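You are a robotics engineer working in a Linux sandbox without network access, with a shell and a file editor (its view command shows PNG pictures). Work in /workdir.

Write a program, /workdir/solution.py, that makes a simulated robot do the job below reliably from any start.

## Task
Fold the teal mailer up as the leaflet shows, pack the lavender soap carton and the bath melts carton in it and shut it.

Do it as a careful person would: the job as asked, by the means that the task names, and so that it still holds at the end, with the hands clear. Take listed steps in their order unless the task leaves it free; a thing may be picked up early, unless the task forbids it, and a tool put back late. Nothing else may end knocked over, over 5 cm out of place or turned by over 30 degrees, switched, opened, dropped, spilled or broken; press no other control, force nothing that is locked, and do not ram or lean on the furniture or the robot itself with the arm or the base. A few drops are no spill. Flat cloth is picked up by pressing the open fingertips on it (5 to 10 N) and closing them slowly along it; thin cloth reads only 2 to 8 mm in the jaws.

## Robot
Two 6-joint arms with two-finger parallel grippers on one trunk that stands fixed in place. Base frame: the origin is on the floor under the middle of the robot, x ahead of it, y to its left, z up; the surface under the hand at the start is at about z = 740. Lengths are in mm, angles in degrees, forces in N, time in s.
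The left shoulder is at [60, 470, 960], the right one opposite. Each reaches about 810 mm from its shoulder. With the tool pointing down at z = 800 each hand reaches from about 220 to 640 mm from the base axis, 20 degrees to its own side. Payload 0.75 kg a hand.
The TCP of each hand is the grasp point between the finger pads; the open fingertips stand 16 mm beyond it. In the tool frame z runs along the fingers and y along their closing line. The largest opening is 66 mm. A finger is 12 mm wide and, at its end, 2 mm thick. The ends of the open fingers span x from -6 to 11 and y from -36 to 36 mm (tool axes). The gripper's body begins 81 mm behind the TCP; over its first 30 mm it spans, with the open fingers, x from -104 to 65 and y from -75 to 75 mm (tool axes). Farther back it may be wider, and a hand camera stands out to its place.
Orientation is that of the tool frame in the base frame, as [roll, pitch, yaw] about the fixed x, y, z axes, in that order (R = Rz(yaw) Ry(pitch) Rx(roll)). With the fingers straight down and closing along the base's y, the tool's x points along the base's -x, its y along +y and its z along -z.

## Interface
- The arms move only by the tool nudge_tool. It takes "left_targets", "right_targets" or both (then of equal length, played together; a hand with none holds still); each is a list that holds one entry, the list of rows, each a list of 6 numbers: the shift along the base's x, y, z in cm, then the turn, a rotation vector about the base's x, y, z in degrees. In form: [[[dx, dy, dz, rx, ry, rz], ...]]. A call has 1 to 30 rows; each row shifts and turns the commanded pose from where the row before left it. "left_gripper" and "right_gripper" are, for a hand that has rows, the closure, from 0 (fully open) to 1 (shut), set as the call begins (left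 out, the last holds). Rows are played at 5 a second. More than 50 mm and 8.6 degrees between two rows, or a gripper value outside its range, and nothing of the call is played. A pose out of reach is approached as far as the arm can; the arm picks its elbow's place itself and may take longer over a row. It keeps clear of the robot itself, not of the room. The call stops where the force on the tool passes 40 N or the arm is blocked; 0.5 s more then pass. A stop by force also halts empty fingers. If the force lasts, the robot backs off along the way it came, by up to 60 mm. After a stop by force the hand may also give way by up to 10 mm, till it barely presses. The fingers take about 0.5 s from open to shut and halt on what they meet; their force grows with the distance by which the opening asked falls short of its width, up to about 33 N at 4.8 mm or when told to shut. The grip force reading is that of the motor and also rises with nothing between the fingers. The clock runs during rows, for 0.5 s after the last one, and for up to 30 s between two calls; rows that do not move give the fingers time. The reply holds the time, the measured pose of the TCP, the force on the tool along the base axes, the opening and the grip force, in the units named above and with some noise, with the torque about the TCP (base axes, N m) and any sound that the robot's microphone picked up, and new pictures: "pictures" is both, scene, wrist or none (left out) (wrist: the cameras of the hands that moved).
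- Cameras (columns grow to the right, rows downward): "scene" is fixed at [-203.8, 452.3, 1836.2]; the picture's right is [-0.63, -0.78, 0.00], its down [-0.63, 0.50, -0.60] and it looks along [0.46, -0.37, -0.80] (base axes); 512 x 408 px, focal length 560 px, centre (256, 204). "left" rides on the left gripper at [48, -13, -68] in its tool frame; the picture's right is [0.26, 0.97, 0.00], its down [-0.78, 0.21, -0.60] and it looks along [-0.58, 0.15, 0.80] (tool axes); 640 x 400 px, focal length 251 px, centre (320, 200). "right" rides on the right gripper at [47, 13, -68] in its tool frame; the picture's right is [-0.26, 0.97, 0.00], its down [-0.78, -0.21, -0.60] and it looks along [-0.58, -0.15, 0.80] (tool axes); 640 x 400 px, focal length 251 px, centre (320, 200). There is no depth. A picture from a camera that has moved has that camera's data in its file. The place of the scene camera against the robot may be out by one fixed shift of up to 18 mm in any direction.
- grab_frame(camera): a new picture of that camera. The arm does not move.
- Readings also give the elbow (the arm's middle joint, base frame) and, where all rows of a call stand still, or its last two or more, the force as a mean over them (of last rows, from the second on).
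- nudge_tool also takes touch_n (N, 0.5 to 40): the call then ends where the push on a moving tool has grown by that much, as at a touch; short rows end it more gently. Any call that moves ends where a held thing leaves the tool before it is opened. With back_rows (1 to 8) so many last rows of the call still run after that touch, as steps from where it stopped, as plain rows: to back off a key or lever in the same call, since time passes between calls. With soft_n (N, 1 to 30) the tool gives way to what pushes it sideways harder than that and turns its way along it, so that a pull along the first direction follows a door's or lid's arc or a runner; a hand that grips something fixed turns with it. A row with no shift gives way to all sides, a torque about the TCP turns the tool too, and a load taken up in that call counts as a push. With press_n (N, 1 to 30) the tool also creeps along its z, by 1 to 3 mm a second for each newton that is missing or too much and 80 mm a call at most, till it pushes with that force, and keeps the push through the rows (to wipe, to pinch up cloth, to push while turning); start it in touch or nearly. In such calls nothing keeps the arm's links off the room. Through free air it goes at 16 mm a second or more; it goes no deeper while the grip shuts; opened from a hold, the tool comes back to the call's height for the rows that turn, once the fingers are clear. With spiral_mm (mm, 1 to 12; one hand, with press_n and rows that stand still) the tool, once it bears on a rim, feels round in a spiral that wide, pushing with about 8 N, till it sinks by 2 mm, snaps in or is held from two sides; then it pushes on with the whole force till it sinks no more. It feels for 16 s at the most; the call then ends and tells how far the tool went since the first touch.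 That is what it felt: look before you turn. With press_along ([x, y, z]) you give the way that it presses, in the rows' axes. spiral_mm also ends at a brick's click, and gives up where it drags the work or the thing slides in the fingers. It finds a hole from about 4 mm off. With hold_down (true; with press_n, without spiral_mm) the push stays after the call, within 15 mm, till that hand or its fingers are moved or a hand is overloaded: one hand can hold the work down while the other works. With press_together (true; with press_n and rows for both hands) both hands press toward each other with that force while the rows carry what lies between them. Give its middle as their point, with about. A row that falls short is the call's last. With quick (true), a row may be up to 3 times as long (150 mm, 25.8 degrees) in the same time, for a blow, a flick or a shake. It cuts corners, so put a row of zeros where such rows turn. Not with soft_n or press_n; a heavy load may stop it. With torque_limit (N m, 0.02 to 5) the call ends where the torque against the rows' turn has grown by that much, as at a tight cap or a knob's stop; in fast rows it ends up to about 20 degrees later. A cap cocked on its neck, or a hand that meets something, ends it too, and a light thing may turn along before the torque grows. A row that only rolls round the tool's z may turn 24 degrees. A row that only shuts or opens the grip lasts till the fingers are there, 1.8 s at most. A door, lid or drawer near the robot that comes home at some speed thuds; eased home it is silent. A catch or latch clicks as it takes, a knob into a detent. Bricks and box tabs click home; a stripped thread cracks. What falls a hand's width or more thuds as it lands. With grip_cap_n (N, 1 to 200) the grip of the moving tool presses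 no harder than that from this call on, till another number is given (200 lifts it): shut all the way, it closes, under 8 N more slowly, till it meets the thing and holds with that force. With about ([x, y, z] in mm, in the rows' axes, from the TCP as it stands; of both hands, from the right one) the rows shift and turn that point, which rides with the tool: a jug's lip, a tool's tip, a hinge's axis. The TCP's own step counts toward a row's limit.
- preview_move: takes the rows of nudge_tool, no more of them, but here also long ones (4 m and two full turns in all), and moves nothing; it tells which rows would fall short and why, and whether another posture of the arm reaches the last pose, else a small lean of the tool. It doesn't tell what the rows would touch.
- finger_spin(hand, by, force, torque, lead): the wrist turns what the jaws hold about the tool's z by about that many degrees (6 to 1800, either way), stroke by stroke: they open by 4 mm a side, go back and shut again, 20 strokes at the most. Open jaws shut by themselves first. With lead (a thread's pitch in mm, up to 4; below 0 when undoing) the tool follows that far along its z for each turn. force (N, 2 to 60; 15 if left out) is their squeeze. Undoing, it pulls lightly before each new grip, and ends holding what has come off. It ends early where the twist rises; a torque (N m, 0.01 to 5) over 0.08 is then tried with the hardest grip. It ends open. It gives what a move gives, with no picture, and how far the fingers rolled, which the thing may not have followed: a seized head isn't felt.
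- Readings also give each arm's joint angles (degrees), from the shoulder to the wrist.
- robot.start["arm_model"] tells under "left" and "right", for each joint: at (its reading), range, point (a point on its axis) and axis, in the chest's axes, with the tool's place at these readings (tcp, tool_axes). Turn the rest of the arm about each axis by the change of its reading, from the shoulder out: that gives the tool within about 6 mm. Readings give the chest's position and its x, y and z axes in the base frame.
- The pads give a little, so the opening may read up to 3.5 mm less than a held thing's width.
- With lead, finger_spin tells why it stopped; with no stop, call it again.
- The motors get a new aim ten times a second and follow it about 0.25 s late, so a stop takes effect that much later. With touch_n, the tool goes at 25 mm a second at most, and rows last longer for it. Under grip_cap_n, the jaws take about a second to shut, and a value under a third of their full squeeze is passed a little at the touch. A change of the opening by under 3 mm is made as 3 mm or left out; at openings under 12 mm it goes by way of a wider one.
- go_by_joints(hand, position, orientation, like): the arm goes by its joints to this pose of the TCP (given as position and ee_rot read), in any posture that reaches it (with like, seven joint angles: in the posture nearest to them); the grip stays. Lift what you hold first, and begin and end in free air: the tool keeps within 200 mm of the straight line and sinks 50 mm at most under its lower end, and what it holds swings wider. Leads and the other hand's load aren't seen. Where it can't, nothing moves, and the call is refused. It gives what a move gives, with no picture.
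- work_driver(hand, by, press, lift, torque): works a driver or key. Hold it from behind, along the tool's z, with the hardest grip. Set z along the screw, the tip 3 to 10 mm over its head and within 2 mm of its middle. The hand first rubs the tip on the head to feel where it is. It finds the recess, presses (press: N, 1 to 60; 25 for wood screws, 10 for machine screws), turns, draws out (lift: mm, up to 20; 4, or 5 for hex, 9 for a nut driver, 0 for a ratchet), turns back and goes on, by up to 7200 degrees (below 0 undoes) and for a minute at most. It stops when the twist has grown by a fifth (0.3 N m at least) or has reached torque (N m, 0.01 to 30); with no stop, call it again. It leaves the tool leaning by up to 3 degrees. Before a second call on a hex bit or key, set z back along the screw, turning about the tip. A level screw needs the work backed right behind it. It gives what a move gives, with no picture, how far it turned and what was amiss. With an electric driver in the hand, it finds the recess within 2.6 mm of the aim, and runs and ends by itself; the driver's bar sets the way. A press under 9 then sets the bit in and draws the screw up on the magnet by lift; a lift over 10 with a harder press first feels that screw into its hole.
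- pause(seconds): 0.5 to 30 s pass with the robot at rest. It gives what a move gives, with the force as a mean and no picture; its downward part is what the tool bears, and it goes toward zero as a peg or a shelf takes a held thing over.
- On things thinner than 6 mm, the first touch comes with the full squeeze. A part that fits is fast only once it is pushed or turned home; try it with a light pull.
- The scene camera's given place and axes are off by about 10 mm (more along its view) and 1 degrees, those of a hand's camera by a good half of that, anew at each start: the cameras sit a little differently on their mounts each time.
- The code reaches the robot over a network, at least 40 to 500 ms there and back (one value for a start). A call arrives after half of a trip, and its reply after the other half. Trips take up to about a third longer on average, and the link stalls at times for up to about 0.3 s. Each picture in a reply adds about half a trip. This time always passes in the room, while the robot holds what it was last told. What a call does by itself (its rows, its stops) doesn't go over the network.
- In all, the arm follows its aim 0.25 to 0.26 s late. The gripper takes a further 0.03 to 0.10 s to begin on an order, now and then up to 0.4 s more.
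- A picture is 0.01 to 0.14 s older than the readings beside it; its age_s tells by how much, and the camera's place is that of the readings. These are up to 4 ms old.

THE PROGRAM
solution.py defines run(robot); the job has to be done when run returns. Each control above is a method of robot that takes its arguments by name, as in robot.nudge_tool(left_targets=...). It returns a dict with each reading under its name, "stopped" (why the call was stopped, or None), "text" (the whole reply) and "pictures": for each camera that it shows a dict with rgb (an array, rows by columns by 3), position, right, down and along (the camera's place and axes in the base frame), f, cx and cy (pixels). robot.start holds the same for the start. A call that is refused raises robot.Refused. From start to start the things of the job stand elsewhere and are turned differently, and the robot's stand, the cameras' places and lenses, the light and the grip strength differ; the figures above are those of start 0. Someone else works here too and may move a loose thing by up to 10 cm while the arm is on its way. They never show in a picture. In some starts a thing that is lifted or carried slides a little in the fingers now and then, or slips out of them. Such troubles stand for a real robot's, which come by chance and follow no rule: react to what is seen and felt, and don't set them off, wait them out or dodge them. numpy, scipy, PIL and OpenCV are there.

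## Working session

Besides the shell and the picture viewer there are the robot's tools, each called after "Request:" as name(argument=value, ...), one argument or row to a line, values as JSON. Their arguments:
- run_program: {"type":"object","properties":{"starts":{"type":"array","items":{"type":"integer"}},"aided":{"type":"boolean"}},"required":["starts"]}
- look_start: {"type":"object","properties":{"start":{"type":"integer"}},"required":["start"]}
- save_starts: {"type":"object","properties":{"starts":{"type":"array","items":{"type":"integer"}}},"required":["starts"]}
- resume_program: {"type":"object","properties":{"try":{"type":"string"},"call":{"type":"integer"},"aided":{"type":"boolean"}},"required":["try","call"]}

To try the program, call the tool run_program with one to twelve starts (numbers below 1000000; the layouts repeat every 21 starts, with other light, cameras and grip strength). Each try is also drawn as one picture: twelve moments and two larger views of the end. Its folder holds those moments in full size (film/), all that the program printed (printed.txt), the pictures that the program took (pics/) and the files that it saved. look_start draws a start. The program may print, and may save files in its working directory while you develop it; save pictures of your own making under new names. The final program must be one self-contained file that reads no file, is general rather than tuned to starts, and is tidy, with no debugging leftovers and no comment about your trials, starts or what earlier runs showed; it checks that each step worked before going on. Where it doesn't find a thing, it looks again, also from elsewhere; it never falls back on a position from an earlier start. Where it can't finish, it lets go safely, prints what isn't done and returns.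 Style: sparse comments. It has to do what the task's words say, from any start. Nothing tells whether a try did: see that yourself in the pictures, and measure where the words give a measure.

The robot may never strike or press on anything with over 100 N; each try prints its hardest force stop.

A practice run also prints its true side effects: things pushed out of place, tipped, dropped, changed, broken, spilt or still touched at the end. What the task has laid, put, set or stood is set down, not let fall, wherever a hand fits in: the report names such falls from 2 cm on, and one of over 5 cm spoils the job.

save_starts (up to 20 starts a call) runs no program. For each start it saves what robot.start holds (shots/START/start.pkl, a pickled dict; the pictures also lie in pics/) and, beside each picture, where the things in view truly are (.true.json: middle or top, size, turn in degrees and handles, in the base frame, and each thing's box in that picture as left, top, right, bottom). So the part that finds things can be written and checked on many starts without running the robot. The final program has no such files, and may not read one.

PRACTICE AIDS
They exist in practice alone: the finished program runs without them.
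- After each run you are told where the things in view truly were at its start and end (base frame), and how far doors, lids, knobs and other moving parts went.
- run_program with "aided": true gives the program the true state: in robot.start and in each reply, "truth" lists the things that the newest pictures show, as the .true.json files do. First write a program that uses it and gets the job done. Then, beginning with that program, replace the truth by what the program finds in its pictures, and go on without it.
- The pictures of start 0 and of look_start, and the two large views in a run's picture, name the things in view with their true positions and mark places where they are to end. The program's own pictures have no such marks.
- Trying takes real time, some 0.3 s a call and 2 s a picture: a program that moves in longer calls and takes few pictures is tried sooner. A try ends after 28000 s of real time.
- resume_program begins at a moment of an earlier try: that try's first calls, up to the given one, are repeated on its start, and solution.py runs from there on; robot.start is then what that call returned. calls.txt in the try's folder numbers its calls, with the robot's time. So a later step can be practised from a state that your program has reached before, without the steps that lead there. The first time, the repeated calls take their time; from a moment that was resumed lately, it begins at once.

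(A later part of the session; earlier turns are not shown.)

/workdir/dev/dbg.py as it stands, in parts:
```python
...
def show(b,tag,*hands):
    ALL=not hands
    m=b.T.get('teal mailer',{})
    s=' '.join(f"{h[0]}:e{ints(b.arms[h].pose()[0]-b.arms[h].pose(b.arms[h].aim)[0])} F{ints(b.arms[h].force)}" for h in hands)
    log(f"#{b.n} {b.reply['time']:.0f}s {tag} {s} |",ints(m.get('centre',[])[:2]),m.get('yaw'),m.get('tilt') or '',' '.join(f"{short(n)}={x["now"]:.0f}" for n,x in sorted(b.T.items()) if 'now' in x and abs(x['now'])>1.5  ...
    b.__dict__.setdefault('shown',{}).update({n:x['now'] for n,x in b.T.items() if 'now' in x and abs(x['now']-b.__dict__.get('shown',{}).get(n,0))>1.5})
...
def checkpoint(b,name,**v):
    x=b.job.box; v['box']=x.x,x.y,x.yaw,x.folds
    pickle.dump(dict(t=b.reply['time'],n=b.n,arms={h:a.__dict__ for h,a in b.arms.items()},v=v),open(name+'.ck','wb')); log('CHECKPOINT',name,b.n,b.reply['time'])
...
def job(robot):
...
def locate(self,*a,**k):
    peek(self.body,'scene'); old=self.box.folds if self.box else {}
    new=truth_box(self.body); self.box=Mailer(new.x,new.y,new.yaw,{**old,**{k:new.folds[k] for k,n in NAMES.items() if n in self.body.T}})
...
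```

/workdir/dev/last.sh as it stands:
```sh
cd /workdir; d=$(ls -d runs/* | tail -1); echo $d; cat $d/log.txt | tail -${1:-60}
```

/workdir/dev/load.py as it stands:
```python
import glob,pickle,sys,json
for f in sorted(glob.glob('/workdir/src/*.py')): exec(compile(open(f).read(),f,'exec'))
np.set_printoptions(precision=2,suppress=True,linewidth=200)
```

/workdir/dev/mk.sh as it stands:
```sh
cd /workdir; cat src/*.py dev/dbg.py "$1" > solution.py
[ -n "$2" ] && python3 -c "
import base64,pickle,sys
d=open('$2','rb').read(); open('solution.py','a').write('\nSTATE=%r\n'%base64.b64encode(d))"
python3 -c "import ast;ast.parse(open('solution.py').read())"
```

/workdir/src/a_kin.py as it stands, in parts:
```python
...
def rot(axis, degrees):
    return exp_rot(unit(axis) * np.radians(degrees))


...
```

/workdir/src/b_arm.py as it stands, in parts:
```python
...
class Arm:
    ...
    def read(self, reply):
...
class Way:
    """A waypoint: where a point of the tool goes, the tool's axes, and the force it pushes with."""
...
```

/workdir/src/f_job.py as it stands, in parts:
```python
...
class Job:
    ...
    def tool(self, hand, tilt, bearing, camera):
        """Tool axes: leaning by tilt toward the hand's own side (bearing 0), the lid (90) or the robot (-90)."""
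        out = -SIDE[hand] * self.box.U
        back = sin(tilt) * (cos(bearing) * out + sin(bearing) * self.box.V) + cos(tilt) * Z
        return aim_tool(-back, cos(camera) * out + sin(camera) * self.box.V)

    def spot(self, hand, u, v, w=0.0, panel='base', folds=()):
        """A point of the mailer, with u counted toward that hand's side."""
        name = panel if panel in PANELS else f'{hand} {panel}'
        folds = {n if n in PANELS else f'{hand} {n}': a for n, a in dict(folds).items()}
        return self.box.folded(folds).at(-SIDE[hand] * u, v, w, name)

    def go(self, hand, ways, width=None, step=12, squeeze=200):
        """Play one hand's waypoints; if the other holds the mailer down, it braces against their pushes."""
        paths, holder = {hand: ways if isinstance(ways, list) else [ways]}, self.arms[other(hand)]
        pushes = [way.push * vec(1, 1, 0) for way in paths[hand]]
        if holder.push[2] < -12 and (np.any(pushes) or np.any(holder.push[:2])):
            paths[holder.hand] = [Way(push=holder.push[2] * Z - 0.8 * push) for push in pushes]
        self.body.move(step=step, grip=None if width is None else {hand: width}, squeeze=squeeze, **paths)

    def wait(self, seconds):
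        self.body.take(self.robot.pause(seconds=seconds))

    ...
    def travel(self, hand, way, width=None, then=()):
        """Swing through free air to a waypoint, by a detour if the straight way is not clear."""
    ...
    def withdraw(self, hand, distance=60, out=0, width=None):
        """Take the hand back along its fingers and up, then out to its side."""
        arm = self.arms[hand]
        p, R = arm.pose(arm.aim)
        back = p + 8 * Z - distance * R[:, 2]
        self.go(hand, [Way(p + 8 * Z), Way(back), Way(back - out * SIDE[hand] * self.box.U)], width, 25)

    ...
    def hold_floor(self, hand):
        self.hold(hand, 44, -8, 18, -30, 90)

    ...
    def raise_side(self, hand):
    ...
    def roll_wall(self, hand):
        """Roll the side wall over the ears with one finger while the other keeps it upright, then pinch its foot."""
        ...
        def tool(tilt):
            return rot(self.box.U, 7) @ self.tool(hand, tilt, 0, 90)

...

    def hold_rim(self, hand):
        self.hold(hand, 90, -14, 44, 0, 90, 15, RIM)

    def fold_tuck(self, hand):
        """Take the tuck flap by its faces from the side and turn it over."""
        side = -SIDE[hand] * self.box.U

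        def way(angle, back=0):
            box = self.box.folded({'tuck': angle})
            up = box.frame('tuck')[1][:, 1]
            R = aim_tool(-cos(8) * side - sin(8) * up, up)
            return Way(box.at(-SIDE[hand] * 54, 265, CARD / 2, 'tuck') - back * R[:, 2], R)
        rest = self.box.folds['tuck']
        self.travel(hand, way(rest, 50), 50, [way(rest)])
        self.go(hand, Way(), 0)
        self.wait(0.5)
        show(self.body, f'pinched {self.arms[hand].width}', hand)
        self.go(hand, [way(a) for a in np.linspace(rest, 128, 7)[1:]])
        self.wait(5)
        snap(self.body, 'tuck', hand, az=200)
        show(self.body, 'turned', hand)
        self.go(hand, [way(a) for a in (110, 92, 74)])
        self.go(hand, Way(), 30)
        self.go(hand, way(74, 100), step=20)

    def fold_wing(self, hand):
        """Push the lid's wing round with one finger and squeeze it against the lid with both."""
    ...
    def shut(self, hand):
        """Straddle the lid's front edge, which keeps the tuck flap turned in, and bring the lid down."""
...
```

```bash
cd /workdir; cat dev/mock.py; cat dev/e37.py
```

```text
"""Offline stand-in (my own guess of the physics) for designing motions. usage: python3 dev/mock.py [x y yaw] ; runs solution.py"""
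import sys,os,pickle,copy,time,mujoco,numpy as np,cv2
from scipy.spatial import ConvexHull
exec(open('/workdir/dev/load.py').read())
def f(a): return ' '.join('%.6g'%x for x in np.ravel(a))
MESH=[];HULL={}
def geom(name,pts,attr):
    pts=np.array(pts,float); MESH.append(f'<mesh name="{name}" vertex="{f(pts/1000)}"/>'); HULL[name]=pts
    return f'<geom name="{name}" type="mesh" mesh="{name}" {attr}/>'
def boxp(x,y,z): return [(a,b,c) for a in x for b in y for c in z]
def build(x,y,yaw,cartons,mu=.8,mut=.5):
    MESH.clear(); s=''; act=''; eq=''
    for h in HANDS:
        p,R,pts,axes,_=chain(h,np.zeros(6)); last=np.zeros(3); A=f'contype="{2 if h=="left" else 4}" conaffinity="{1+(4 if h=="left" else 2)}" friction="{mu}" mass="0"'
        for j in range(6):
            K=STIFFNESS[j]*57.3
            s+=f'<body name="{h}{j}" pos="{f((pts[j]-last)/1000)}" gravcomp="1"><inertial pos="0 0 0" mass=".4" diaginertia=".002 .002 .002"/><joint name="{h}{j}" axis="{f(axes[j])}" armature=".05" damping="{K*.08}" frictionloss="{STIFFNESS[j]*(PLAY[j]+3*PLAY_LOADED[j])}" solimpfriction=".99 .999 .001" solreffriction=".004 1"/>'
            act+=f'<position joint="{h}{j}" kp="{K}"/>'; last=pts[j]
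            if j in(1,2,3): s+=geom(f'{h[0]}_link{j}',[e+vec(a,b,c) for e in (np.zeros(3),pts[j+1]-pts[j]) for a,b,c in boxp((-22,22),(-35,35),(-22,22))],A)
        s+=f'<body name="{h}tool" pos="{f((p-last)/1000)}" xyaxes="{f(R[:,0])} {f(R[:,1])}" gravcomp="1">'
        s+=geom(h[0]+'_rail',boxp((-30,33),(-75,75),(-111,-75)),A)+geom(h[0]+'_motor',boxp((-30,30),(-35,35),(-200,-111)),A)+geom(h[0]+'_bracket',boxp((-104,-30),(-23,23),(-140,-81)),A)
        s+=geom(h[0]+'_cam',boxp((33,65),np.array((-25,25))-13*SIDE[h],(-111,-76)),A)
        for g,n in((1,'p'),(-1,'m')):
            s+=f'<body name="{h}f{n}" gravcomp="1"><inertial pos="0 0 0" mass=".08" diaginertia="1e-4 1e-4 1e-4"/><joint name="{h}f{n}" type="slide" axis="0 {g} 0" damping="80" armature=".5"/>'
            s+=geom(f'{h[0]}_tip{n}',boxp((-1,9),(0,2*g),(16,))+boxp((-6,14),(.5*g,6.5*g),(1,)),A)
            s+=geom(f'{h[0]}_finger{n}',boxp((-6,14),(.5*g,6.5*g),(1,))+boxp((-23,29),(2.3*g,22*g),(-50,)),A)+geom(f'{h[0]}_carr{n}',boxp((-23,29),(3*g,25*g),(-50,))+boxp((-23,29),(3*g,42*g),(-81,-100)),A)+'</body>'
            act+=f'<position joint="{h}f{n}" kp="14000" forcerange="-33 33"/>'
        eq+=f'<joint joint1="{h}fp" joint2="{h}fm" solref=".004 1"/>'
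        s+='</body>'*7
    def panel(n,origin):
        parent,at,axis,out=PANELS[n]; o=f'<body name="{n}" pos="{f((at-origin)/1000)}">' if parent else f'<body name="base" pos="{x/1000} {y/1000} .7414" euler="0 0 {yaw}">'
        lim=178
        o+=f'<joint name="{n}" axis="{f(axis)}" range="-30 {lim}" damping=".002" armature="2e-5" solreflimit=".004 1" solimplimit=".99 .999 .001"/>' if parent else '<freejoint/>'
        o+=geom(n,[vec(u,v,w)-at for u,v in out for w in(0,CARD)],f'density="180" friction="{mut}"')
        if n=='base': o+=geom('floor',[vec(u,v,w)-at for u,v,w in boxp((-84.3,84.3),(-50,50),(0,CARD))],'mass="0" contype="0" conaffinity="0"')
        if n.endswith('inner'): o+=geom(n+' tab',[vec(-SIDE[n.split()[0]]*u,v,w)-at for u,v,w in boxp((224,228),(-39,39),(0,CARD))],'mass="0" contype="0" conaffinity="0"')
        return o+''.join(panel(c,at) for c in PANELS if PANELS[c][0]==n)+'</body>'
    s+=panel('base',None)
    for n,(cx,cy,cyaw,size) in cartons.items():
        s+=f'<body name="{n}" pos="{cx/1000} {cy/1000} {.74+size[2]/2000}" euler="0 0 {cyaw}"><freejoint/>'+geom(n,boxp(*[(-d/2,d/2) for d in size]),f'mass=".05" friction="{mut}"')+'</body>'
    HULL['table']=np.array(boxp((100,900),(-700,700),(739,740)))
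    s+=f'<geom name="table" type="plane" size="2 2 1" pos="0 0 .74" friction="{mut}"/><body name="deck">'+geom('deck',boxp((-100,185),(-400,400),(825,845)),'')+'</body>'
    ex=''.join(f'<exclude body1="{h} outer" body2="{h} inner"/><exclude body1="base" body2="{h} inner"/><pair geom1="floor" geom2="{h} inner tab" friction=".5 .5 0 0 0" solref=".004 1" solimp=".97 .995 .001"/>' for h in HANDS)
    for h in HANDS: eq+=''.join(f'<joint name="{h} {n}" joint1="{h} {n}" polycoef="1.5708 0 0 0 0" active="false" solref=".02 1"/>' for n in('outer','top','inner'))
    return mujoco.MjModel.from_xml_string(f'<mujoco><option timestep=".001" integrator="implicitfast" cone="elliptic" impratio="10"/><default><geom solref=".004 1" solimp=".97 .995 .001"/></default><asset>{"".join(MESH)}</asset><worldbody>{s}</worldbody><contact>{ex}</contact><equality>{eq}</equality><actuator>{act}</actuator></mujoco>')
LONG={'front':'front wall','back':'back wall','lid':'lid','tuck':'tuck flap'}
for h in HANDS: LONG.update({f'{h} outer':f'{h} outer wall',f'{h} top':f'{h} wall top',f'{h} inner':f'{h} inner wall',f'{h} front ear':f'{h} front ear',f'{h} back ear':f'{h} back ear',f'{h} wing':f'{h} lid wing'})
class Mock:
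    class Refused(Exception): pass
    mock=True
    def __init__(s,x=348,y=19,yaw=-96,cartons={},stiff=1,folds=None,**k):
        s.m=m=build(x,y,yaw,cartons,**k); s.d=d=mujoco.MjData(m); s.cartons=cartons
        s.qa={h:[m.joint(f'{h}{j}').qposadr[0] for j in range(6)] for h in HANDS}; s.names=list(LONG); s.ha=np.array([m.joint(n).qposadr[0] for n in s.names]); s.hj=[m.joint(n).id for n in s.names]
        s.k=stiff*1e-3*np.array([np.ptp(PANELS[n][3]@np.abs(PANELS[n][2][:2])) for n in s.names]); s.rest=np.zeros(len(s.k)); s.most=s.rest.copy()
        s.cmd={};s.q={};s.lag={};s.w={};s.wl={};s.cap={};s.frames=[];s.seen={}
        for h in HANDS:
            q=vec(41,12,88,0,80,41); s.q[h]=q; s.lag[h]=q.copy(); s.cmd[h]=forward(h,q); d.qpos[s.qa[h]]=np.radians(q); s.w[h]=s.wl[h]=66.
            for n in 'pm': d.qpos[m.joint(f'{h}f{n}').qposadr[0]]=.033
        if folds:
            for h in HANDS:
                q=vec(20,0,100,0,80,20); s.q[h]=q; s.lag[h]=q.copy(); s.cmd[h]=forward(h,q); d.qpos[s.qa[h]]=np.radians(q)
            s.set_folds(folds)
        s.spin(.3); s.start=s.reply()
    def set_folds(s,folds,rest=None):
        for n,a in folds.items():
            i=s.names.index(n); s.d.qpos[s.ha[i]]=np.radians(a); s.rest[i]=(rest or {}).get(n,a); s.most[i]=s.rest[i]/.6
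        for h in HANDS:
            if folds.get(h+' inner')==90: s.d.eq_active[[s.m.equality(f'{h} {x}').id for x in('outer','top','inner')]]=1
        s.spin(.5); s.start=s.reply()
    def force(s,h):
        i=8*HANDS.index(h); J=jacobian(h,np.degrees(s.d.qpos[s.qa[h]]))[2].copy(); J[:3]/=1000
        d=s.d; t=d.qfrc_constraint.copy(); k=d.efc_type==1; t[d.efc_id[k]]-=.8*d.efc_force[k]
        return np.linalg.solve(J@J.T+1e-6*np.eye(6),J@t[i:i+6])
    def spin(s,T,goal=None):
        m,d=s.m,s.d; n=int(round(T/.02)); q0=dict(s.q); ft=np.zeros(6)
        for k in range(n):
            for i,h in enumerate(HANDS):
                if goal and h in goal: s.q[h]=q0[h]+(goal[h]-q0[h])*(k+1)/n
                s.lag[h]+=(s.q[h]-s.lag[h])*.02/.12
                if k%5==0: w=weight_torque(h,s.lag[h]); s.cap[h]=SAG*w; m.dof_frictionloss[8*i:8*i+6]=STIFFNESS*(PLAY+PLAY_LOADED*np.abs(w))
                d.ctrl[8*i:8*i+6]=np.radians(s.lag[h]+s.cap[h]); s.wl[h]+=np.clip(s.w[h]-s.wl[h],-2.6,2.6); d.ctrl[8*i+6:8*i+8]=(s.wl[h]-(2 if s.wl[h]<.1 else 0))/2000
            a=np.degrees(d.qpos[s.ha]); s.most=np.maximum(s.most,a)
            s.rest=np.maximum(s.rest,.52*(a-9)); s.rest+=np.maximum(np.minimum(.6*a,a-8)-s.rest,0)*.02/3.5; s.rest=np.minimum(s.rest,a+10+.4*s.most)
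            m.qpos_spring[s.ha]=np.radians(s.rest); m.jnt_stiffness[s.hj]=s.k*(.95+.0035*s.most)/np.radians(np.maximum(9,s.most-.52*(s.most-9)))
            mujoco.mj_step(m,d,20)
            for h in HANDS:
                e=[m.equality(f'{h} {x}').id for x in('outer','top','inner')]
                if not d.eq_active[e[0]]:
                    b=d.body(f'{h} inner'); t=d.body('base').xmat.reshape(3,3).T@(b.xpos+b.xmat.reshape(3,3)@vec(-.0635*SIDE[h],0,0)-d.body('base').xpos)*1000
                    if abs(t[0])>84.5 and t[2]<.6 and abs(a[s.names.index(h+' outer')]-90)<8: d.eq_active[e]=1; s.sound='heard: click, click'
            if k%3==0:
                for c in range(d.ncon):
                    g=[m.geom(x).name for x in d.contact[c].geom]
                    if any(x[1]=='_' for x in g) or 'deck' in g:
                        mujoco.mj_contactForce(m,d,c,ft); key='~'.join(sorted(g,key=lambda x:x[1]!='_')); s.seen[key]=max(s.seen.get(key,0),np.linalg.norm(ft[:3]))
            if goal and k%3==0 and max(np.linalg.norm(s.force(h)[:3]) for h in goal)>40: return 'force'
    def reply(s,stopped=None):
        d=s.d; r=dict(time=round(d.time,1),stopped=stopped,text=(stopped or '')+getattr(s,'sound','') or 'time',pictures={}); s.sound=''
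        for h in HANDS:
            q=np.degrees(d.qpos[s.qa[h]]); p,R=forward(h,q); F=s.force(h)
            r.update({h+'_position':p,h+'_ee_rot':Rotation.from_matrix(R).as_euler('xyz',degrees=True),h+'_joint angles':np.insert(q,2,0),h+'_force':F[:3],h+'_torque':F[3:],h+'_gripper_width':round(2000*d.joint(h+'fp').qpos[0],1),h+'_grip_force':0})
        def item(n,name): b=d.body(n); R=b.xmat.reshape(3,3); return dict(name=name,centre=list(b.xpos*1000),yaw=round(np.degrees(np.arctan2(R[1,0],R[0,0])),1),tilt=round(np.degrees(np.arccos(min(1,R[2,2])))))
        r['truth']=[item('base','teal mailer')]+[item(n,n) for n in s.cartons]+[dict(name='teal mailer '+LONG[n],now=np.degrees(d.qpos[a])) for n,a in zip(s.names,s.ha)]
        return r
    def nudge_tool(s,**k):
        rows={h:k[h+'_targets'][0] for h in HANDS if h+'_targets' in k}; stop=None
        for h in rows:
            if h+'_gripper' in k: s.w[h]=66*(1-k[h+'_gripper'])
        for i in range(len(next(iter(rows.values())))):
            goal={}
            for h in rows:
                x=np.array(rows[h][i]); p,R=s.cmd[h]; s.cmd[h]=p+x[:3]*10,exp_rot(np.radians(x[3:]))@R; goal[h]=inverse(h,*s.cmd[h],s.q[h])[0]
            stop=s.spin(.2,goal)
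            if stop:
                for h in rows: s.q[h]=np.degrees(s.d.qpos[s.qa[h]]); s.cmd[h]=forward(h,s.q[h])
                break
        s.spin(.6); return s.reply(stop)
    def go_by_joints(s,hand,position,orientation,like):
        s.cmd[hand]=np.array(position),Rotation.from_euler('xyz',orientation,degrees=True).as_matrix()
        s.spin(1.5,{hand:inverse(hand,*s.cmd[hand],np.delete(np.array(like),2))[0]}); s.spin(.6); return s.reply()
    def pause(s,seconds): s.spin(seconds); return s.reply()
    def grab_frame(s,camera): return s.reply()
    def contacts(s):
        o=' '.join(f'{k}:{v:.0f}' for k,v in s.seen.items() if v>.3 and not ('_tip' in k and v>4 and ('base' in k or 'outer' in k))); s.seen={}; return o
    def draw(s,tag='',az=200,el=30,sc=1.0):
        d=s.d; c=d.body('base').xpos*1000+60*Z; a,e=np.radians([az,el]); back=vec(np.cos(a)*np.cos(e),np.sin(a)*np.cos(e),np.sin(e)); r=unit(np.cross(Z,back)); up=np.cross(back,r)
        W,H=480,340; im=np.full((H,W,3),(200,215,220),'u1'); zb=np.full((H,W),-1e9); yy,xx=np.mgrid[:H,:W]
        for n,pts in HULL.items():
            if n in('table','deck') or 'link1' in n: continue
            b=d.body(s.m.geom(n).bodyid[0]); P=pts@b.xmat.reshape(3,3).T+b.xpos*1000-c; hull=ConvexHull(P); S=np.c_[W/2+sc*P@r,H/2-sc*P@up,P@back]
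            col=vec(90,90,200) if n[:2]=='l_' else vec(200,110,90) if n[:2]=='r_' else vec(190,180,40) if n in PANELS else vec(40,200,230)
            for t,eqn in zip(hull.simplices,hull.equations):
                if eqn[:3]@back<.01: continue
                mk=np.zeros((H,W),'u1'); cv2.fillConvexPoly(mk,(S[t,:2]*16).astype('i4'),1,8,4); i=np.nonzero(mk)
                if not len(i[0]): continue
                z=np.clip(np.c_[i[1],i[0],np.ones(len(i[0]))]@np.linalg.lstsq(np.c_[S[t,:2],np.ones(3)],S[t,2],rcond=None)[0],S[t,2].min(),S[t,2].max()); ok=z>zb[i]; i=i[0][ok],i[1][ok]
                zb[i]=z[ok]; im[i]=col*(.65+.35*eqn[:3]@unit(vec(-.4,.5,.8)))
        cv2.putText(im,tag,(4,14),0,.45,(0,0,0),1); s.frames.append(im)
    def save(s,cols=3):
        fr=s.frames+[s.frames[0]*0]*(-len(s.frames)%cols)
        cv2.imwrite('/workdir/tmp/m.png',np.vstack([np.hstack(fr[i:i+cols]) for i in range(0,len(fr),cols)]))
BOXED={**{f'{h} {n}':90 for h in HANDS for n in('outer','top','inner','front ear','back ear')},'back':89,'front':89,'lid':1}
if __name__=='__main__':
    os.chdir('/workdir/tmp'); open('log.txt','w'); ns={'__name__':'sol'}; exec(compile(open('../solution.py').read(),'solution.py','exec'),ns)
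    ns['CAL15']={h:([0.]*6,[0.]*3) for h in HANDS}
    R=Mock(**eval('dict(%s)'%' '.join(sys.argv[1:]))); t=time.time(); ns['run'](R)
    print(open('log.txt').read(),R.contacts(),{h:np.degrees(R.d.qpos[R.qa[h]]).round() for h in HANDS},f'real {time.time()-t:.0f}s')
    if R.frames: R.save()
def main(robot):
    j,b=job(robot); h='right'; a=b.arms[h]
    R=a.pose(a.aim)[1]
    j.go(h,[Way(j.spot(h,90,-10,50)),Way(j.spot(h,90,-10,90))],step=16)
    snap(b,'',h); j.locate(); show(b,'out')
    R=rot(j.box.U,7)@j.tool(h,8,0,90)
    j.go(h,Way(j.spot(h,88.5,-10,85),R),0)
    at=j.plant(h,j.spot(h,88.5,-10,67),6); log(at-j.spot(h,88.5,-10,67))
    for f in (10,15,20,25,30):
        j.go(h,Way(push=-f*Z)); snap(b,'',h); show(b,f'press {f}',h)
    j.go(h,Way(j.spot(h,88.5,-10,110)))
    snap(b,'',h); j.locate(); show(b,'end'); checkpoint(b,'pressed')
```

```bash
cd /workdir; cat > dev/e36.py <<'E'
def main(robot):
    j,b=job(robot); show(b,'begin')
    j.hold_rim('left'); j.locate(); show(b,'held','left')
    j.fold_tuck('right'); j.locate(); show(b,'tuck')
    j.fold_wing('right'); j.locate(); show(b,'wing')
    j.withdraw('left',60,40); j.hold_rim('right'); j.locate()
    j.fold_wing('left'); j.locate(); show(b,'wing')
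    j.shut('left'); j.locate(); show(b,'end')
E
sh dev/mk.sh dev/e36.py; python3 dev/mock.py "x=405,y=0,yaw=-90,stiff=1.2,folds=BOXED" | head -8
```

```text
#3 5s begin  | 405,0 -90.0  BW=89 FW=89 LBE=90 LFE=90 LIW=90 LOW=90 LWT=90 RBE=90 RFE=90 RIW=90 ROW=90 RWT=90 
#10 18s held l:e2,1,0 F-4,8,17 | 355,13 -124.3   l_tipp~left top:12 l_tipm~left top:12
#14 27s pinched -2.0 r:e0,0,0 F-1,-2,1 | 316,92 -179.7   l_tipp~left top:18 l_tipm~left top:18 right wing~deck:8 l_tipp~left inner:14 l_tipm~left inner:13
EXC Failed('the right arm cannot reach [369. -63. 950.] (4, [ 51.  16. 132. 173.  51.  -2.])') main:986 fold_tuck:785 go:422 move:896 move:245 plan:238
  {'left': array([ 35.,  32., 109.,  72.,  36., 154.]), 'right': array([ 50.,  16., 132., 173.,  51.,   4.])} real 5s
```

```bash
cd /workdir; python3 - <<'E'
s=open('src/f_job.py').read()
a=s.index("    def hold_rim(self"); b=s.index("    def fold_tuck")
s=s[:a]+'''    def hold_wall(self, hand):
        """Take the side wall between the fingers and hold it down."""
        R = rot(self.box.U, 20) @ self.tool(hand, 0, 0, 90)
        p = self.spot(hand, 89.5, -20, 42)
        self.travel(hand, Way(p - 60 * R[:, 2], R), 40, [Way(p)])
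        self.go(hand, Way(), 0)
        self.wait(0.4)
        show(self.body, f'wall {self.arms[hand].width}', hand)
        self.go(hand, Way(push=-13 * Z))

    def leave_wall(self, hand):
        self.go(hand, Way())
        self.go(hand, Way(), 36)
        self.withdraw(hand, 60, 130)

'''+s[b:]
open('src/f_job.py','w').write(s)
E
cat > dev/e36.py <<'E'
def main(robot):
    j,b=job(robot); show(b,'begin')
    j.hold_wall('left'); j.locate(); show(b,'held','left')
    j.fold_tuck('right'); j.locate(); show(b,'tuck')
    j.fold_wing('right'); j.locate(); show(b,'wing')
    j.leave_wall('left'); j.hold_wall('right'); j.locate()
    j.fold_wing('left'); j.locate(); show(b,'wing')
    j.shut('left'); j.locate(); show(b,'end')
E
sh dev/mk.sh dev/e36.py; python3 dev/mock.py "x=405,y=0,yaw=-90,stiff=1.2,folds=BOXED" | head -48
```

```text
#3 5s begin  | 405,0 -90.0  BW=89 FW=89 LBE=90 LFE=90 LIW=90 LOW=90 LWT=90 RBE=90 RFE=90 RIW=90 ROW=90 RWT=90 
#6 12s wall 8.3 l:e0,0,0 F-2,3,1 | 405,-1 -89.9   l_tipp~left inner:27 l_fingerp~left inner:6 l_fingerm~left outer:3
#8 13s held l:e6,5,-2 F11,0,23 | 412,5 -89.6   l_tipp~left inner:29 l_fingerp~left inner:11 l_fingerm~left outer:12
#12 24s pinched 2.0 r:e0,0,0 F-3,-4,4 | 408,7 -89.3   l_tipp~left inner:30 l_fingerp~left inner:12 l_fingerm~left outer:12 r_tipp~tuck:25 r_tipm~tuck:26 r_fingerp~tuck:1
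#14 35s turned r:e-3,2,0 F-3,1,0 | 411,10 -88.3  FW=88 L=5 RLW=-3 TF=125 l_tipp~left inner:29 l_fingerp~left inner:10 l_fingerm~left outer:8 r_tipp~tuck:27 r_fingerp~tuck:6 r_tipm~tuck:28 r_fingerm~tuck:2 r_carrm~right wing:1 l_fingerp~front:4
#18 40s tuck  | 409,9 -88.6  BW=89 FW=87 LBE=90 LFE=90 LIW=91 LOW=90 LWT=91 RBE=90 RFE=90 RIW=90 ROW=90 RWT=90 TF=72 l_fingerp~front:2 l_tipp~left inner:29 l_fingerp~left inner:8 l_fingerm~left outer:9 r_tipp~tuck:26 r_tipm~tuck:25 r_fingerm~tuck:2 r_carrm~right wing:1
#21 50s round r:e0,0,0 F7,0,-1 | 405,9 -90.0  BW=92 L=4 RLW=5 l_tipp~left inner:31 l_fingerp~left inner:5 l_fingerm~left outer:11 l_fingerp~front:3 r_tipm~right wing:2
#22 50s round r:e6,-5,2 F7,-1,-1 | 404,8 -90.5 1 L=7 RLW=11 l_tipp~left inner:32 l_fingerp~left inner:3 l_fingerm~left outer:14 r_tipm~right wing:5
#23 52s round r:e12,-9,3 F7,-4,0 | 404,8 -90.6 2 RLW=17 l_tipp~left inner:33 l_fingerp~left inner:2 l_fingerm~left outer:15 r_tipm~right wing:6
#24 53s round r:e16,-13,4 F7,-3,1 | 403,8 -90.7 3 L=9 RLW=15 l_tipp~left inner:31 l_fingerp~left inner:1 l_fingerm~left outer:17 r_tipm~right wing:8 r_fingerm~right wing:3
#25 54s round r:e17,-13,4 F-1,-7,3 | 403,8 -90.6 3  l_tipp~left inner:32 l_fingerm~left outer:12 r_tipm~right wing:5 r_fingerm~right wing:3 r_carrm~right wing:3 r_tipm~lid:1
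#26 55s squeeze 33.8 r:e14,-11,3 F7,-1,0 | 403,8 -90.6 3 RLW=17 l_tipp~left inner:33 l_fingerm~left outer:16 r_tipm~right wing:4 r_carrm~right wing:4 l_fingerp~left inner:0 r_fingerm~right wing:2 r_fingerm~lid:0
#27 56s squeeze 23.9 r:e11,-9,2 F-2,-6,3 | 404,9 -90.1 3 RLW=19 l_tipp~left inner:33 l_fingerp~left inner:0 l_fingerm~left outer:11 r_carrm~right wing:4 r_fingerm~lid:0 r_fingerm~right wing:2
#28 56s squeeze 12.9 r:e7,-7,0 F-3,-5,2 | 404,10 -89.8 3 L=6 l_tipp~left inner:32 l_fingerp~left inner:1 l_fingerm~left outer:15 r_carrm~right wing:5 r_rail~right wing:6
#32 66s wing  | 401,7 -89.9 3 BW=92 FW=87 LBE=90 LFE=90 LIW=91 LOW=90 LWT=91 L=2 RBE=90 RFE=90 RIW=90 RLW=13 ROW=90 RWT=90 TF=72 l_tipp~left inner:34 l_fingerp~left inner:4 l_fingerm~left outer:16 r_rail~right wing:2 r_carrm~right wing:2 r_fingerm~right wing:4 r_fingerm~lid:3 r_tipm~right wing:6 r_tipm~lid:3 l_fingerp~front:1
#39 84s wall 8.3 r:e1,0,0 F-2,-3,1 | 410,7 -90.1  BW=89 FW=89 l_fingerp~front:1 l_tipp~left inner:29 l_fingerp~left inner:7 l_fingerm~left outer:8 r_fingerp~right outer:3 r_tipm~right inner:27 r_fingerm~right inner:7
#45 103s round l:e0,0,1 F7,-2,-2 | 407,5 -89.3  BW=92 FW=87 LLW=6 L=7 r_fingerp~right outer:9 r_tipm~right inner:31 r_fingerm~right inner:6 r_fingerm~front:2 l_tipp~left wing:2
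#46 104s round l:e4,3,2 F7,1,-1 | 407,5 -89.2 1 LLW=19 L=9 l_tipp~left wing:4 r_fingerp~right outer:11 r_tipm~right inner:31 r_fingerm~right inner:4 r_fingerm~front:1
#47 105s round l:e5,5,1 F5,3,-1 | 408,3 -90.2 1 LLW=44 L=7 l_tipp~left wing:5 r_fingerp~right outer:10 r_tipm~right inner:30 r_fingerm~right inner:3 r_fingerm~front:3
#48 106s round l:e6,6,1 F4,3,-1 | 410,1 -91.2 1 LLW=74 L=5 l_tipp~left wing:6 r_fingerp~right outer:11 r_fingerm~front:3 r_tipm~right inner:30 r_fingerm~right inner:4
#49 108s round l:e7,7,2 F-4,7,3 | 411,0 -91.9 1 BW=90 LLW=101 L=3 l_tipp~left wing:6 r_fingerp~right outer:10 r_fingerm~front:2 r_tipm~right inner:27 r_fingerm~right inner:5
#50 108s squeeze 34.0 l:e11,11,2 F4,4,1 | 411,-1 -92.1 1 BW=84 LLW=107 L=5 l_tipp~left wing:6 r_fingerp~right outer:7 r_tipm~right inner:26 r_fingerm~right inner:9 r_fingerm~front:2
#51 109s squeeze 24.4 l:e13,13,3 F-4,9,4 | 413,-3 -93.4 1 LLW=113 L=3 l_tipp~left wing:8 r_fingerp~right outer:9 r_tipm~right inner:27 r_fingerm~right inner:8 l_tipm~lid:8 r_fingerm~front:4
#52 110s squeeze 14.1 l:e15,14,2 F-2,10,5 | 415,-5 -94.2 1 BW=86 FW=86 LLW=128 l_tipp~left wing:14 l_tipm~lid:13 r_fingerp~right outer:10 r_fingerm~front:4 r_tipm~right inner:26 r_fingerm~right inner:9
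#56 119s wing  | 409,-4 -91.1  BW=91 FW=85 LBE=90 LFE=90 LIW=90 LLW=73 LOW=90 LWT=90 L=2 RBE=90 RFE=90 RIW=90 RLW=13 ROW=90 RWT=91 TF=72 l_tipp~left wing:13 l_tipm~lid:8 r_fingerp~right outer:17 r_fingerm~front:6 r_tipm~right inner:32 r_fingerm~right inner:10
#59 128s shut 2 l:e-1,0,-1 F6,-6,2 | 407,-3 -91.0  TF=77 r_fingerp~right outer:9 r_fingerm~front:2 r_tipm~right inner:30 r_fingerm~right inner:4 l_tipp~tuck:1
#60 129s shut 2 l:e0,-1,2 F5,-5,6 | 407,-3 -91.0  TF=98 l_tipp~tuck:5 r_fingerp~right outer:8 r_fingerm~front:1 r_tipm~right inner:29 r_fingerm~right inner:4
#61 130s shut 7 l:e2,-1,9 F4,-4,7 | 407,-3 -91.0  BW=88 FW=84 L=9 TF=106 l_tipp~tuck:6 r_fingerp~right outer:9 r_tipm~right inner:29 r_fingerm~right inner:4 r_fingerm~front:1
#62 131s shut 20 l:e5,-2,12 F4,-4,7 | 406,-3 -91.5  BW=92 L=11 TF=110 l_tipp~tuck:7 r_fingerp~right outer:11 r_tipm~right inner:28 r_fingerm~right inner:5 r_fingerm~front:2 r_cam~tuck:3
#63 132s shut 35 l:e14,1,19 F5,-4,6 | 404,-1 -91.2  L=16 TF=118 l_tipp~tuck:10 r_cam~tuck:12 r_fingerp~right outer:15 r_fingerm~front:3 r_tipm~right inner:32 r_fingerm~right inner:7 l_tipm~lid:7
#64 134s shut 50 l:e21,0,25 F5,-2,14 | 403,-1 -91.2  LIW=87 LWT=94 L=24 TF=129 l_tipp~tuck:9 l_tipm~lid:12 r_cam~tuck:11 r_fingerp~right outer:11 r_fingerm~front:5 r_tipm~right inner:32 r_fingerm~right inner:5
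#65 135s shut 60 l:e27,0,36 F5,0,21 | 403,-1 -91.2  LIW=82 LWT=98 L=26 TF=135 l_tipp~tuck:8 l_tipm~lid:12 r_cam~tuck:8 r_fingerp~right outer:9 r_fingerm~front:7 r_tipm~right inner:32 r_fingerm~right inner:4 l_fingerm~lid:17
EXC Failed('the left arm cannot reach [362.  12. 817.] (6, [ 65.  37.  84. -37.  48. 173.])') main:1002 shut:837 go:422 move:908 move:245 plan:238
  {'left': array([ 61.,  33.,  81., -31.,  47., 167.]), 'right': array([  58.,   37.,   94.,  -24.,   43., -104.])} real 37s
```

```bash
cd /workdir; cat > dev/e38.py <<'E'
def main(robot):
    j,b=job(robot); show(b,'begin')
    j.withdraw('right',20,110); j.withdraw('left',80,130); j.locate()
    j.hold_floor('right'); j.locate(); show(b,'held','right')
    j.raise_side('left'); j.locate(); show(b,'side'); checkpoint(b,'side')
    j.roll_wall('left'); j.locate(); show(b,'rolled'); 
    j.withdraw('right',80,130); j.locate(); checkpoint(b,'boxed')
E
sh dev/mk.sh dev/e38.py runs/058_start15/pressed.ck
```

```text
(no output)
```

Request:
resume_program(
  try="runs/058_start15",
  call=322,
  aided=true,
)

```text
start 15: the program ran to its end; ended at 721 s after 76 calls; force stops 0; side effects: none; picture: runs/059_start15/film.png
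truly, at the start (base frame, mm): teal mailer middle [348.0, 19.0, 741.0], turned -96.0 degrees; lavender soap carton middle [535.0, 204.0, 749.0], turned 55.0 degrees; teal mailer inside top [352.0, 19.0, 743.0], turned -96.0 degrees; bath melts carton middle [442.0, -269.0, 749.0], turned -25.0 degrees; teal mailer right inner wall middle [327.0, -174.0, 741.0], turned to 0.0 degrees (shut 90.0, open 0.0); teal mailer right wall top middle [330.0, -140.0, 741.0], turned to 0.0 degrees (shut 90.0, open 0.0); teal mailer right outer wall middle [334.0, -105.0, 741.0], turned to -0.0 degrees (shut 90.0, open 0.0); teal mailer right front ear middle [249.0, -86.0, 741.0], turned to -0.0 degrees (shut 90.0, open 0.0); teal mailer right back ear middle [422.0, -105.0, 741.0], turned to 0.0 degrees (shut 90.0, open 0.0); teal mailer front wall middle [261.0, 29.0, 741.0], turned to 0.0 degrees (shut 90.0, open 0.0); teal mailer right lid wing middle [510.0, -105.0, 741.0], turned to 0.0 degrees (shut 90.0, open 0.0); teal mailer back wall middle [436.0, 9.0, 741.0], turned to -0.0 degrees (shut 90.0, open 0.0); teal mailer lid middle [521.0, 0.0, 741.0], turned to -0.0 degrees (shut 90.0, open 0.0); teal mailer left front ear middle [275.0, 143.0, 741.0], turned to -0.0 degrees (shut 90.0, open 0.0); teal mailer left outer wall middle [362.0, 143.0, 741.0], turned to -0.0 degrees (shut 90.0, open 0.0)
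truly, at the end (base frame, mm): teal mailer middle [406.0, -1.0, 741.0], turned -87.0 degrees; lavender soap carton middle [304.0, 429.0, 749.0], turned 90.0 degrees; teal mailer inside top [410.0, -1.0, 743.0], turned -87.0 degrees; teal mailer right wall top middle [412.0, -91.0, 804.0], turned to 94.0 degrees (shut 90.0, open 0.0); teal mailer right lid wing middle [466.0, -103.0, 860.0], turned to 9.2 degrees (shut 90.0, open 0.0); teal mailer right outer wall middle [412.0, -95.0, 773.0], turned to 89.6 degrees (shut 90.0, open 0.0); teal mailer right front ear middle [380.0, -93.0, 772.0], turned to 89.5 degrees (shut 90.0, open 0.0); teal mailer right inner wall middle [411.0, -87.0, 773.0], turned to 85.4 degrees (shut 90.0, open 0.0); teal mailer left lid wing middle [458.0, 107.0, 860.0], turned to 0.0 degrees (shut 90.0, open 0.0); teal mailer left wall top middle [401.0, 89.0, 805.0], turned to 83.2 degrees (shut 90.0, open 0.0); teal mailer left outer wall middle [401.0, 92.0, 773.0], turned to 89.6 degrees (shut 90.0, open 0.0); teal mailer left front ear middle [370.0, 87.0, 772.0], turned to 89.5 degrees (shut 90.0, open 0.0); teal mailer left inner wall middle [401.0, 85.0, 774.0], turned to 96.1 degrees (shut 90.0, open 0.0); teal mailer left back ear middle [433.0, 91.0, 772.0], turned to 89.5 degrees (shut 90.0, open 0.0); teal mailer front wall middle [350.0, -4.0, 773.0], turned to 89.3 degrees (shut 90.0, open 0.0); teal mailer lid middle [464.0, 2.0, 859.0], turned to 0.7 degrees (shut 90.0, open 0.0)
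truly, parts that move: teal mailer right inner wall turns from 90 (shut) to 0 (open) degrees: 0 at the start, 0 to 100 on the way, 85.4 at the end; teal mailer right wall top turns from 90 (shut) to 0 (open) degrees: 0 at the start, 0 to 94.9 on the way, 94 at the end; teal mailer right outer wall turns from 90 (shut) to 0 (open) degrees: -0 at the start, -0 to 90.4 on the way, 89.6 at the end; teal mailer right front ear turns from 90 (shut) to 0 (open) degrees: -0 at the start, -0 to 90 on the way, 89.5 at the end; teal mailer right back ear turns from 90 (shut) to 0 (open) degrees: 0 at the start, 0 to 90 on the way, 89.5 at the end; teal mailer front wall turns from 90 (shut) to 0 (open) degrees: 0 at the start, 0 to 89.3 on the way, 89.3 at the end; teal mailer right lid wing turns from 90 (shut) to 0 (open) degrees: 0 at the start, 0 to 9.2 on the way, 9.2 at the end; teal mailer back wall turns from 90 (shut) to 0 (open) degrees: -0 at the start, -0 to 89.3 on the way, 89.3 at the end
```

```bash
cd /workdir; sh dev/last.sh 50
```

```text
runs/059_start15
   ! 0 taken
#323 619s begin  | 408,-1 -87.0  BW=88 FW=89 LBE=80 LFE=78 RBE=90 RFE=90 RIW=85 RLW=9 ROW=90 RWT=94 
#331 632s held r:e0,0,0 F2,1,17 | 408,-1 -87.0   
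#341 649s pried 44 slip 1.1 floor -0.3 l:e1,0,-1 F-5,10,6 | 408,-1 -87.0  LIW=35 
#342 652s eased l:e0,1,-2 F2,-2,-2 | 408,-1 -87.0  LIW=16 
#346 661s low l:e0,0,0 F-2,-1,2 | 408,-1 -87.0  LIW=14 
#347 663s up l:e0,2,-1 F-2,1,2 | 408,-1 -87.0   
#348 664s up l:e1,3,-3 F2,1,-3 | 408,-1 -87.0  LIW=18 LOW=7 
#349 665s up l:e1,4,-5 F2,1,-4 | 408,-1 -87.0  LIW=20 LOW=21 
#350 666s up l:e2,3,-4 F0,2,-2 | 408,-1 -87.0  LBE=83 LFE=83 LIW=24 LOW=41 
#351 667s up l:e4,4,-4 F-2,2,-2 | 408,-1 -87.0  LBE=86 LFE=86 LIW=21 LOW=62 
#352 668s up l:e4,3,-3 F-2,3,2 | 408,-1 -87.0  LBE=89 LFE=89 LOW=86 
#354 673s let go l:e0,1,-2 F-1,0,1 | 408,-1 -87.0  LBE=84 LFE=83 LIW=17 LOW=43 
#355 673s side  | 408,-1 -87.0  BW=88 FW=88 LBE=84 LFE=83 LIW=17 LOW=43 RBE=90 RFE=90 RIW=85 RLW=9 ROW=90 RWT=94 
CHECKPOINT side 355 672.8
#358 681s over l:e2,5,-3 F-1,1,0 | 408,-1 -87.0  LOW=45 LWT=2 
#360 682s over l:e1,3,-2 F-2,3,0 | 408,-1 -87.0  LBE=87 LFE=87 LIW=19 LOW=68 
#362 684s over l:e4,4,-1 F-2,2,2 | 408,-1 -87.0  LBE=89 LFE=89 LIW=21 LOW=86 LWT=4 
#364 685s over l:e2,2,-1 F1,0,2 | 408,-1 -87.0  LOW=90 
#366 686s over l:e1,4,-3 F-4,7,6 | 408,-1 -87.0  LIW=28 LWT=18 
#368 687s over l:e1,3,-4 F-3,6,8 | 408,-1 -87.0  LWT=47 
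#370 688s over l:e1,5,-7 F-2,2,7 | 408,-1 -87.0  LIW=25 LWT=94 
#372 690s roll 108 w29.7 l:e2,7,-5 F-3,1,10 | 408,-1 -87.0  LIW=34 LWT=99 
#373 691s roll 122 w27.4 l:e4,6,-4 F-3,0,8 | 408,-1 -87.0  LIW=41 
#374 692s roll 134 w31.5 l:e5,6,-1 F-3,1,4 | 408,-1 -87.0  LIW=44 
#375 693s roll 143 w36.8 l:e6,6,-2 F-3,2,3 | 408,-1 -87.0  LIW=52 
#376 694s roll 150 w36.8 l:e6,6,-1 F-2,2,2 | 408,-1 -87.0  LIW=56 
#378 695s shut w28.1 l:e5,1,2 F-2,2,3 | 408,-1 -87.0  LIW=62 
#379 696s shut w21.4 l:e5,-1,3 F-2,3,4 | 408,-1 -87.0  LIW=82 LWT=84 
#380 697s shut w13.3 l:e5,-2,4 F-1,1,10 | 408,-1 -87.0  LIW=106 LWT=69 
#382 699s pinched w8.3 l:e5,0,3 F2,-2,4 | 408,-1 -87.0  LIW=108 LWT=72 
#385 702s loose w11.7 l:e0,2,-6 F2,-4,1 | 407,0 -87.0  LIW=100 LWT=80 
   ! 392 heard: click, click
#394 713s seated 2 l:e0,0,0 F2,1,17 | 407,0 -87.0  LIW=96 LWT=83 
#396 717s rolled  | 407,0 -87.0  BW=89 FW=89 LBE=90 LFE=90 LIW=96 LOW=90 LWT=83 RFE=90 RIW=85 RLW=9 ROW=90 RWT=94 
CHECKPOINT boxed 398 720.7
```

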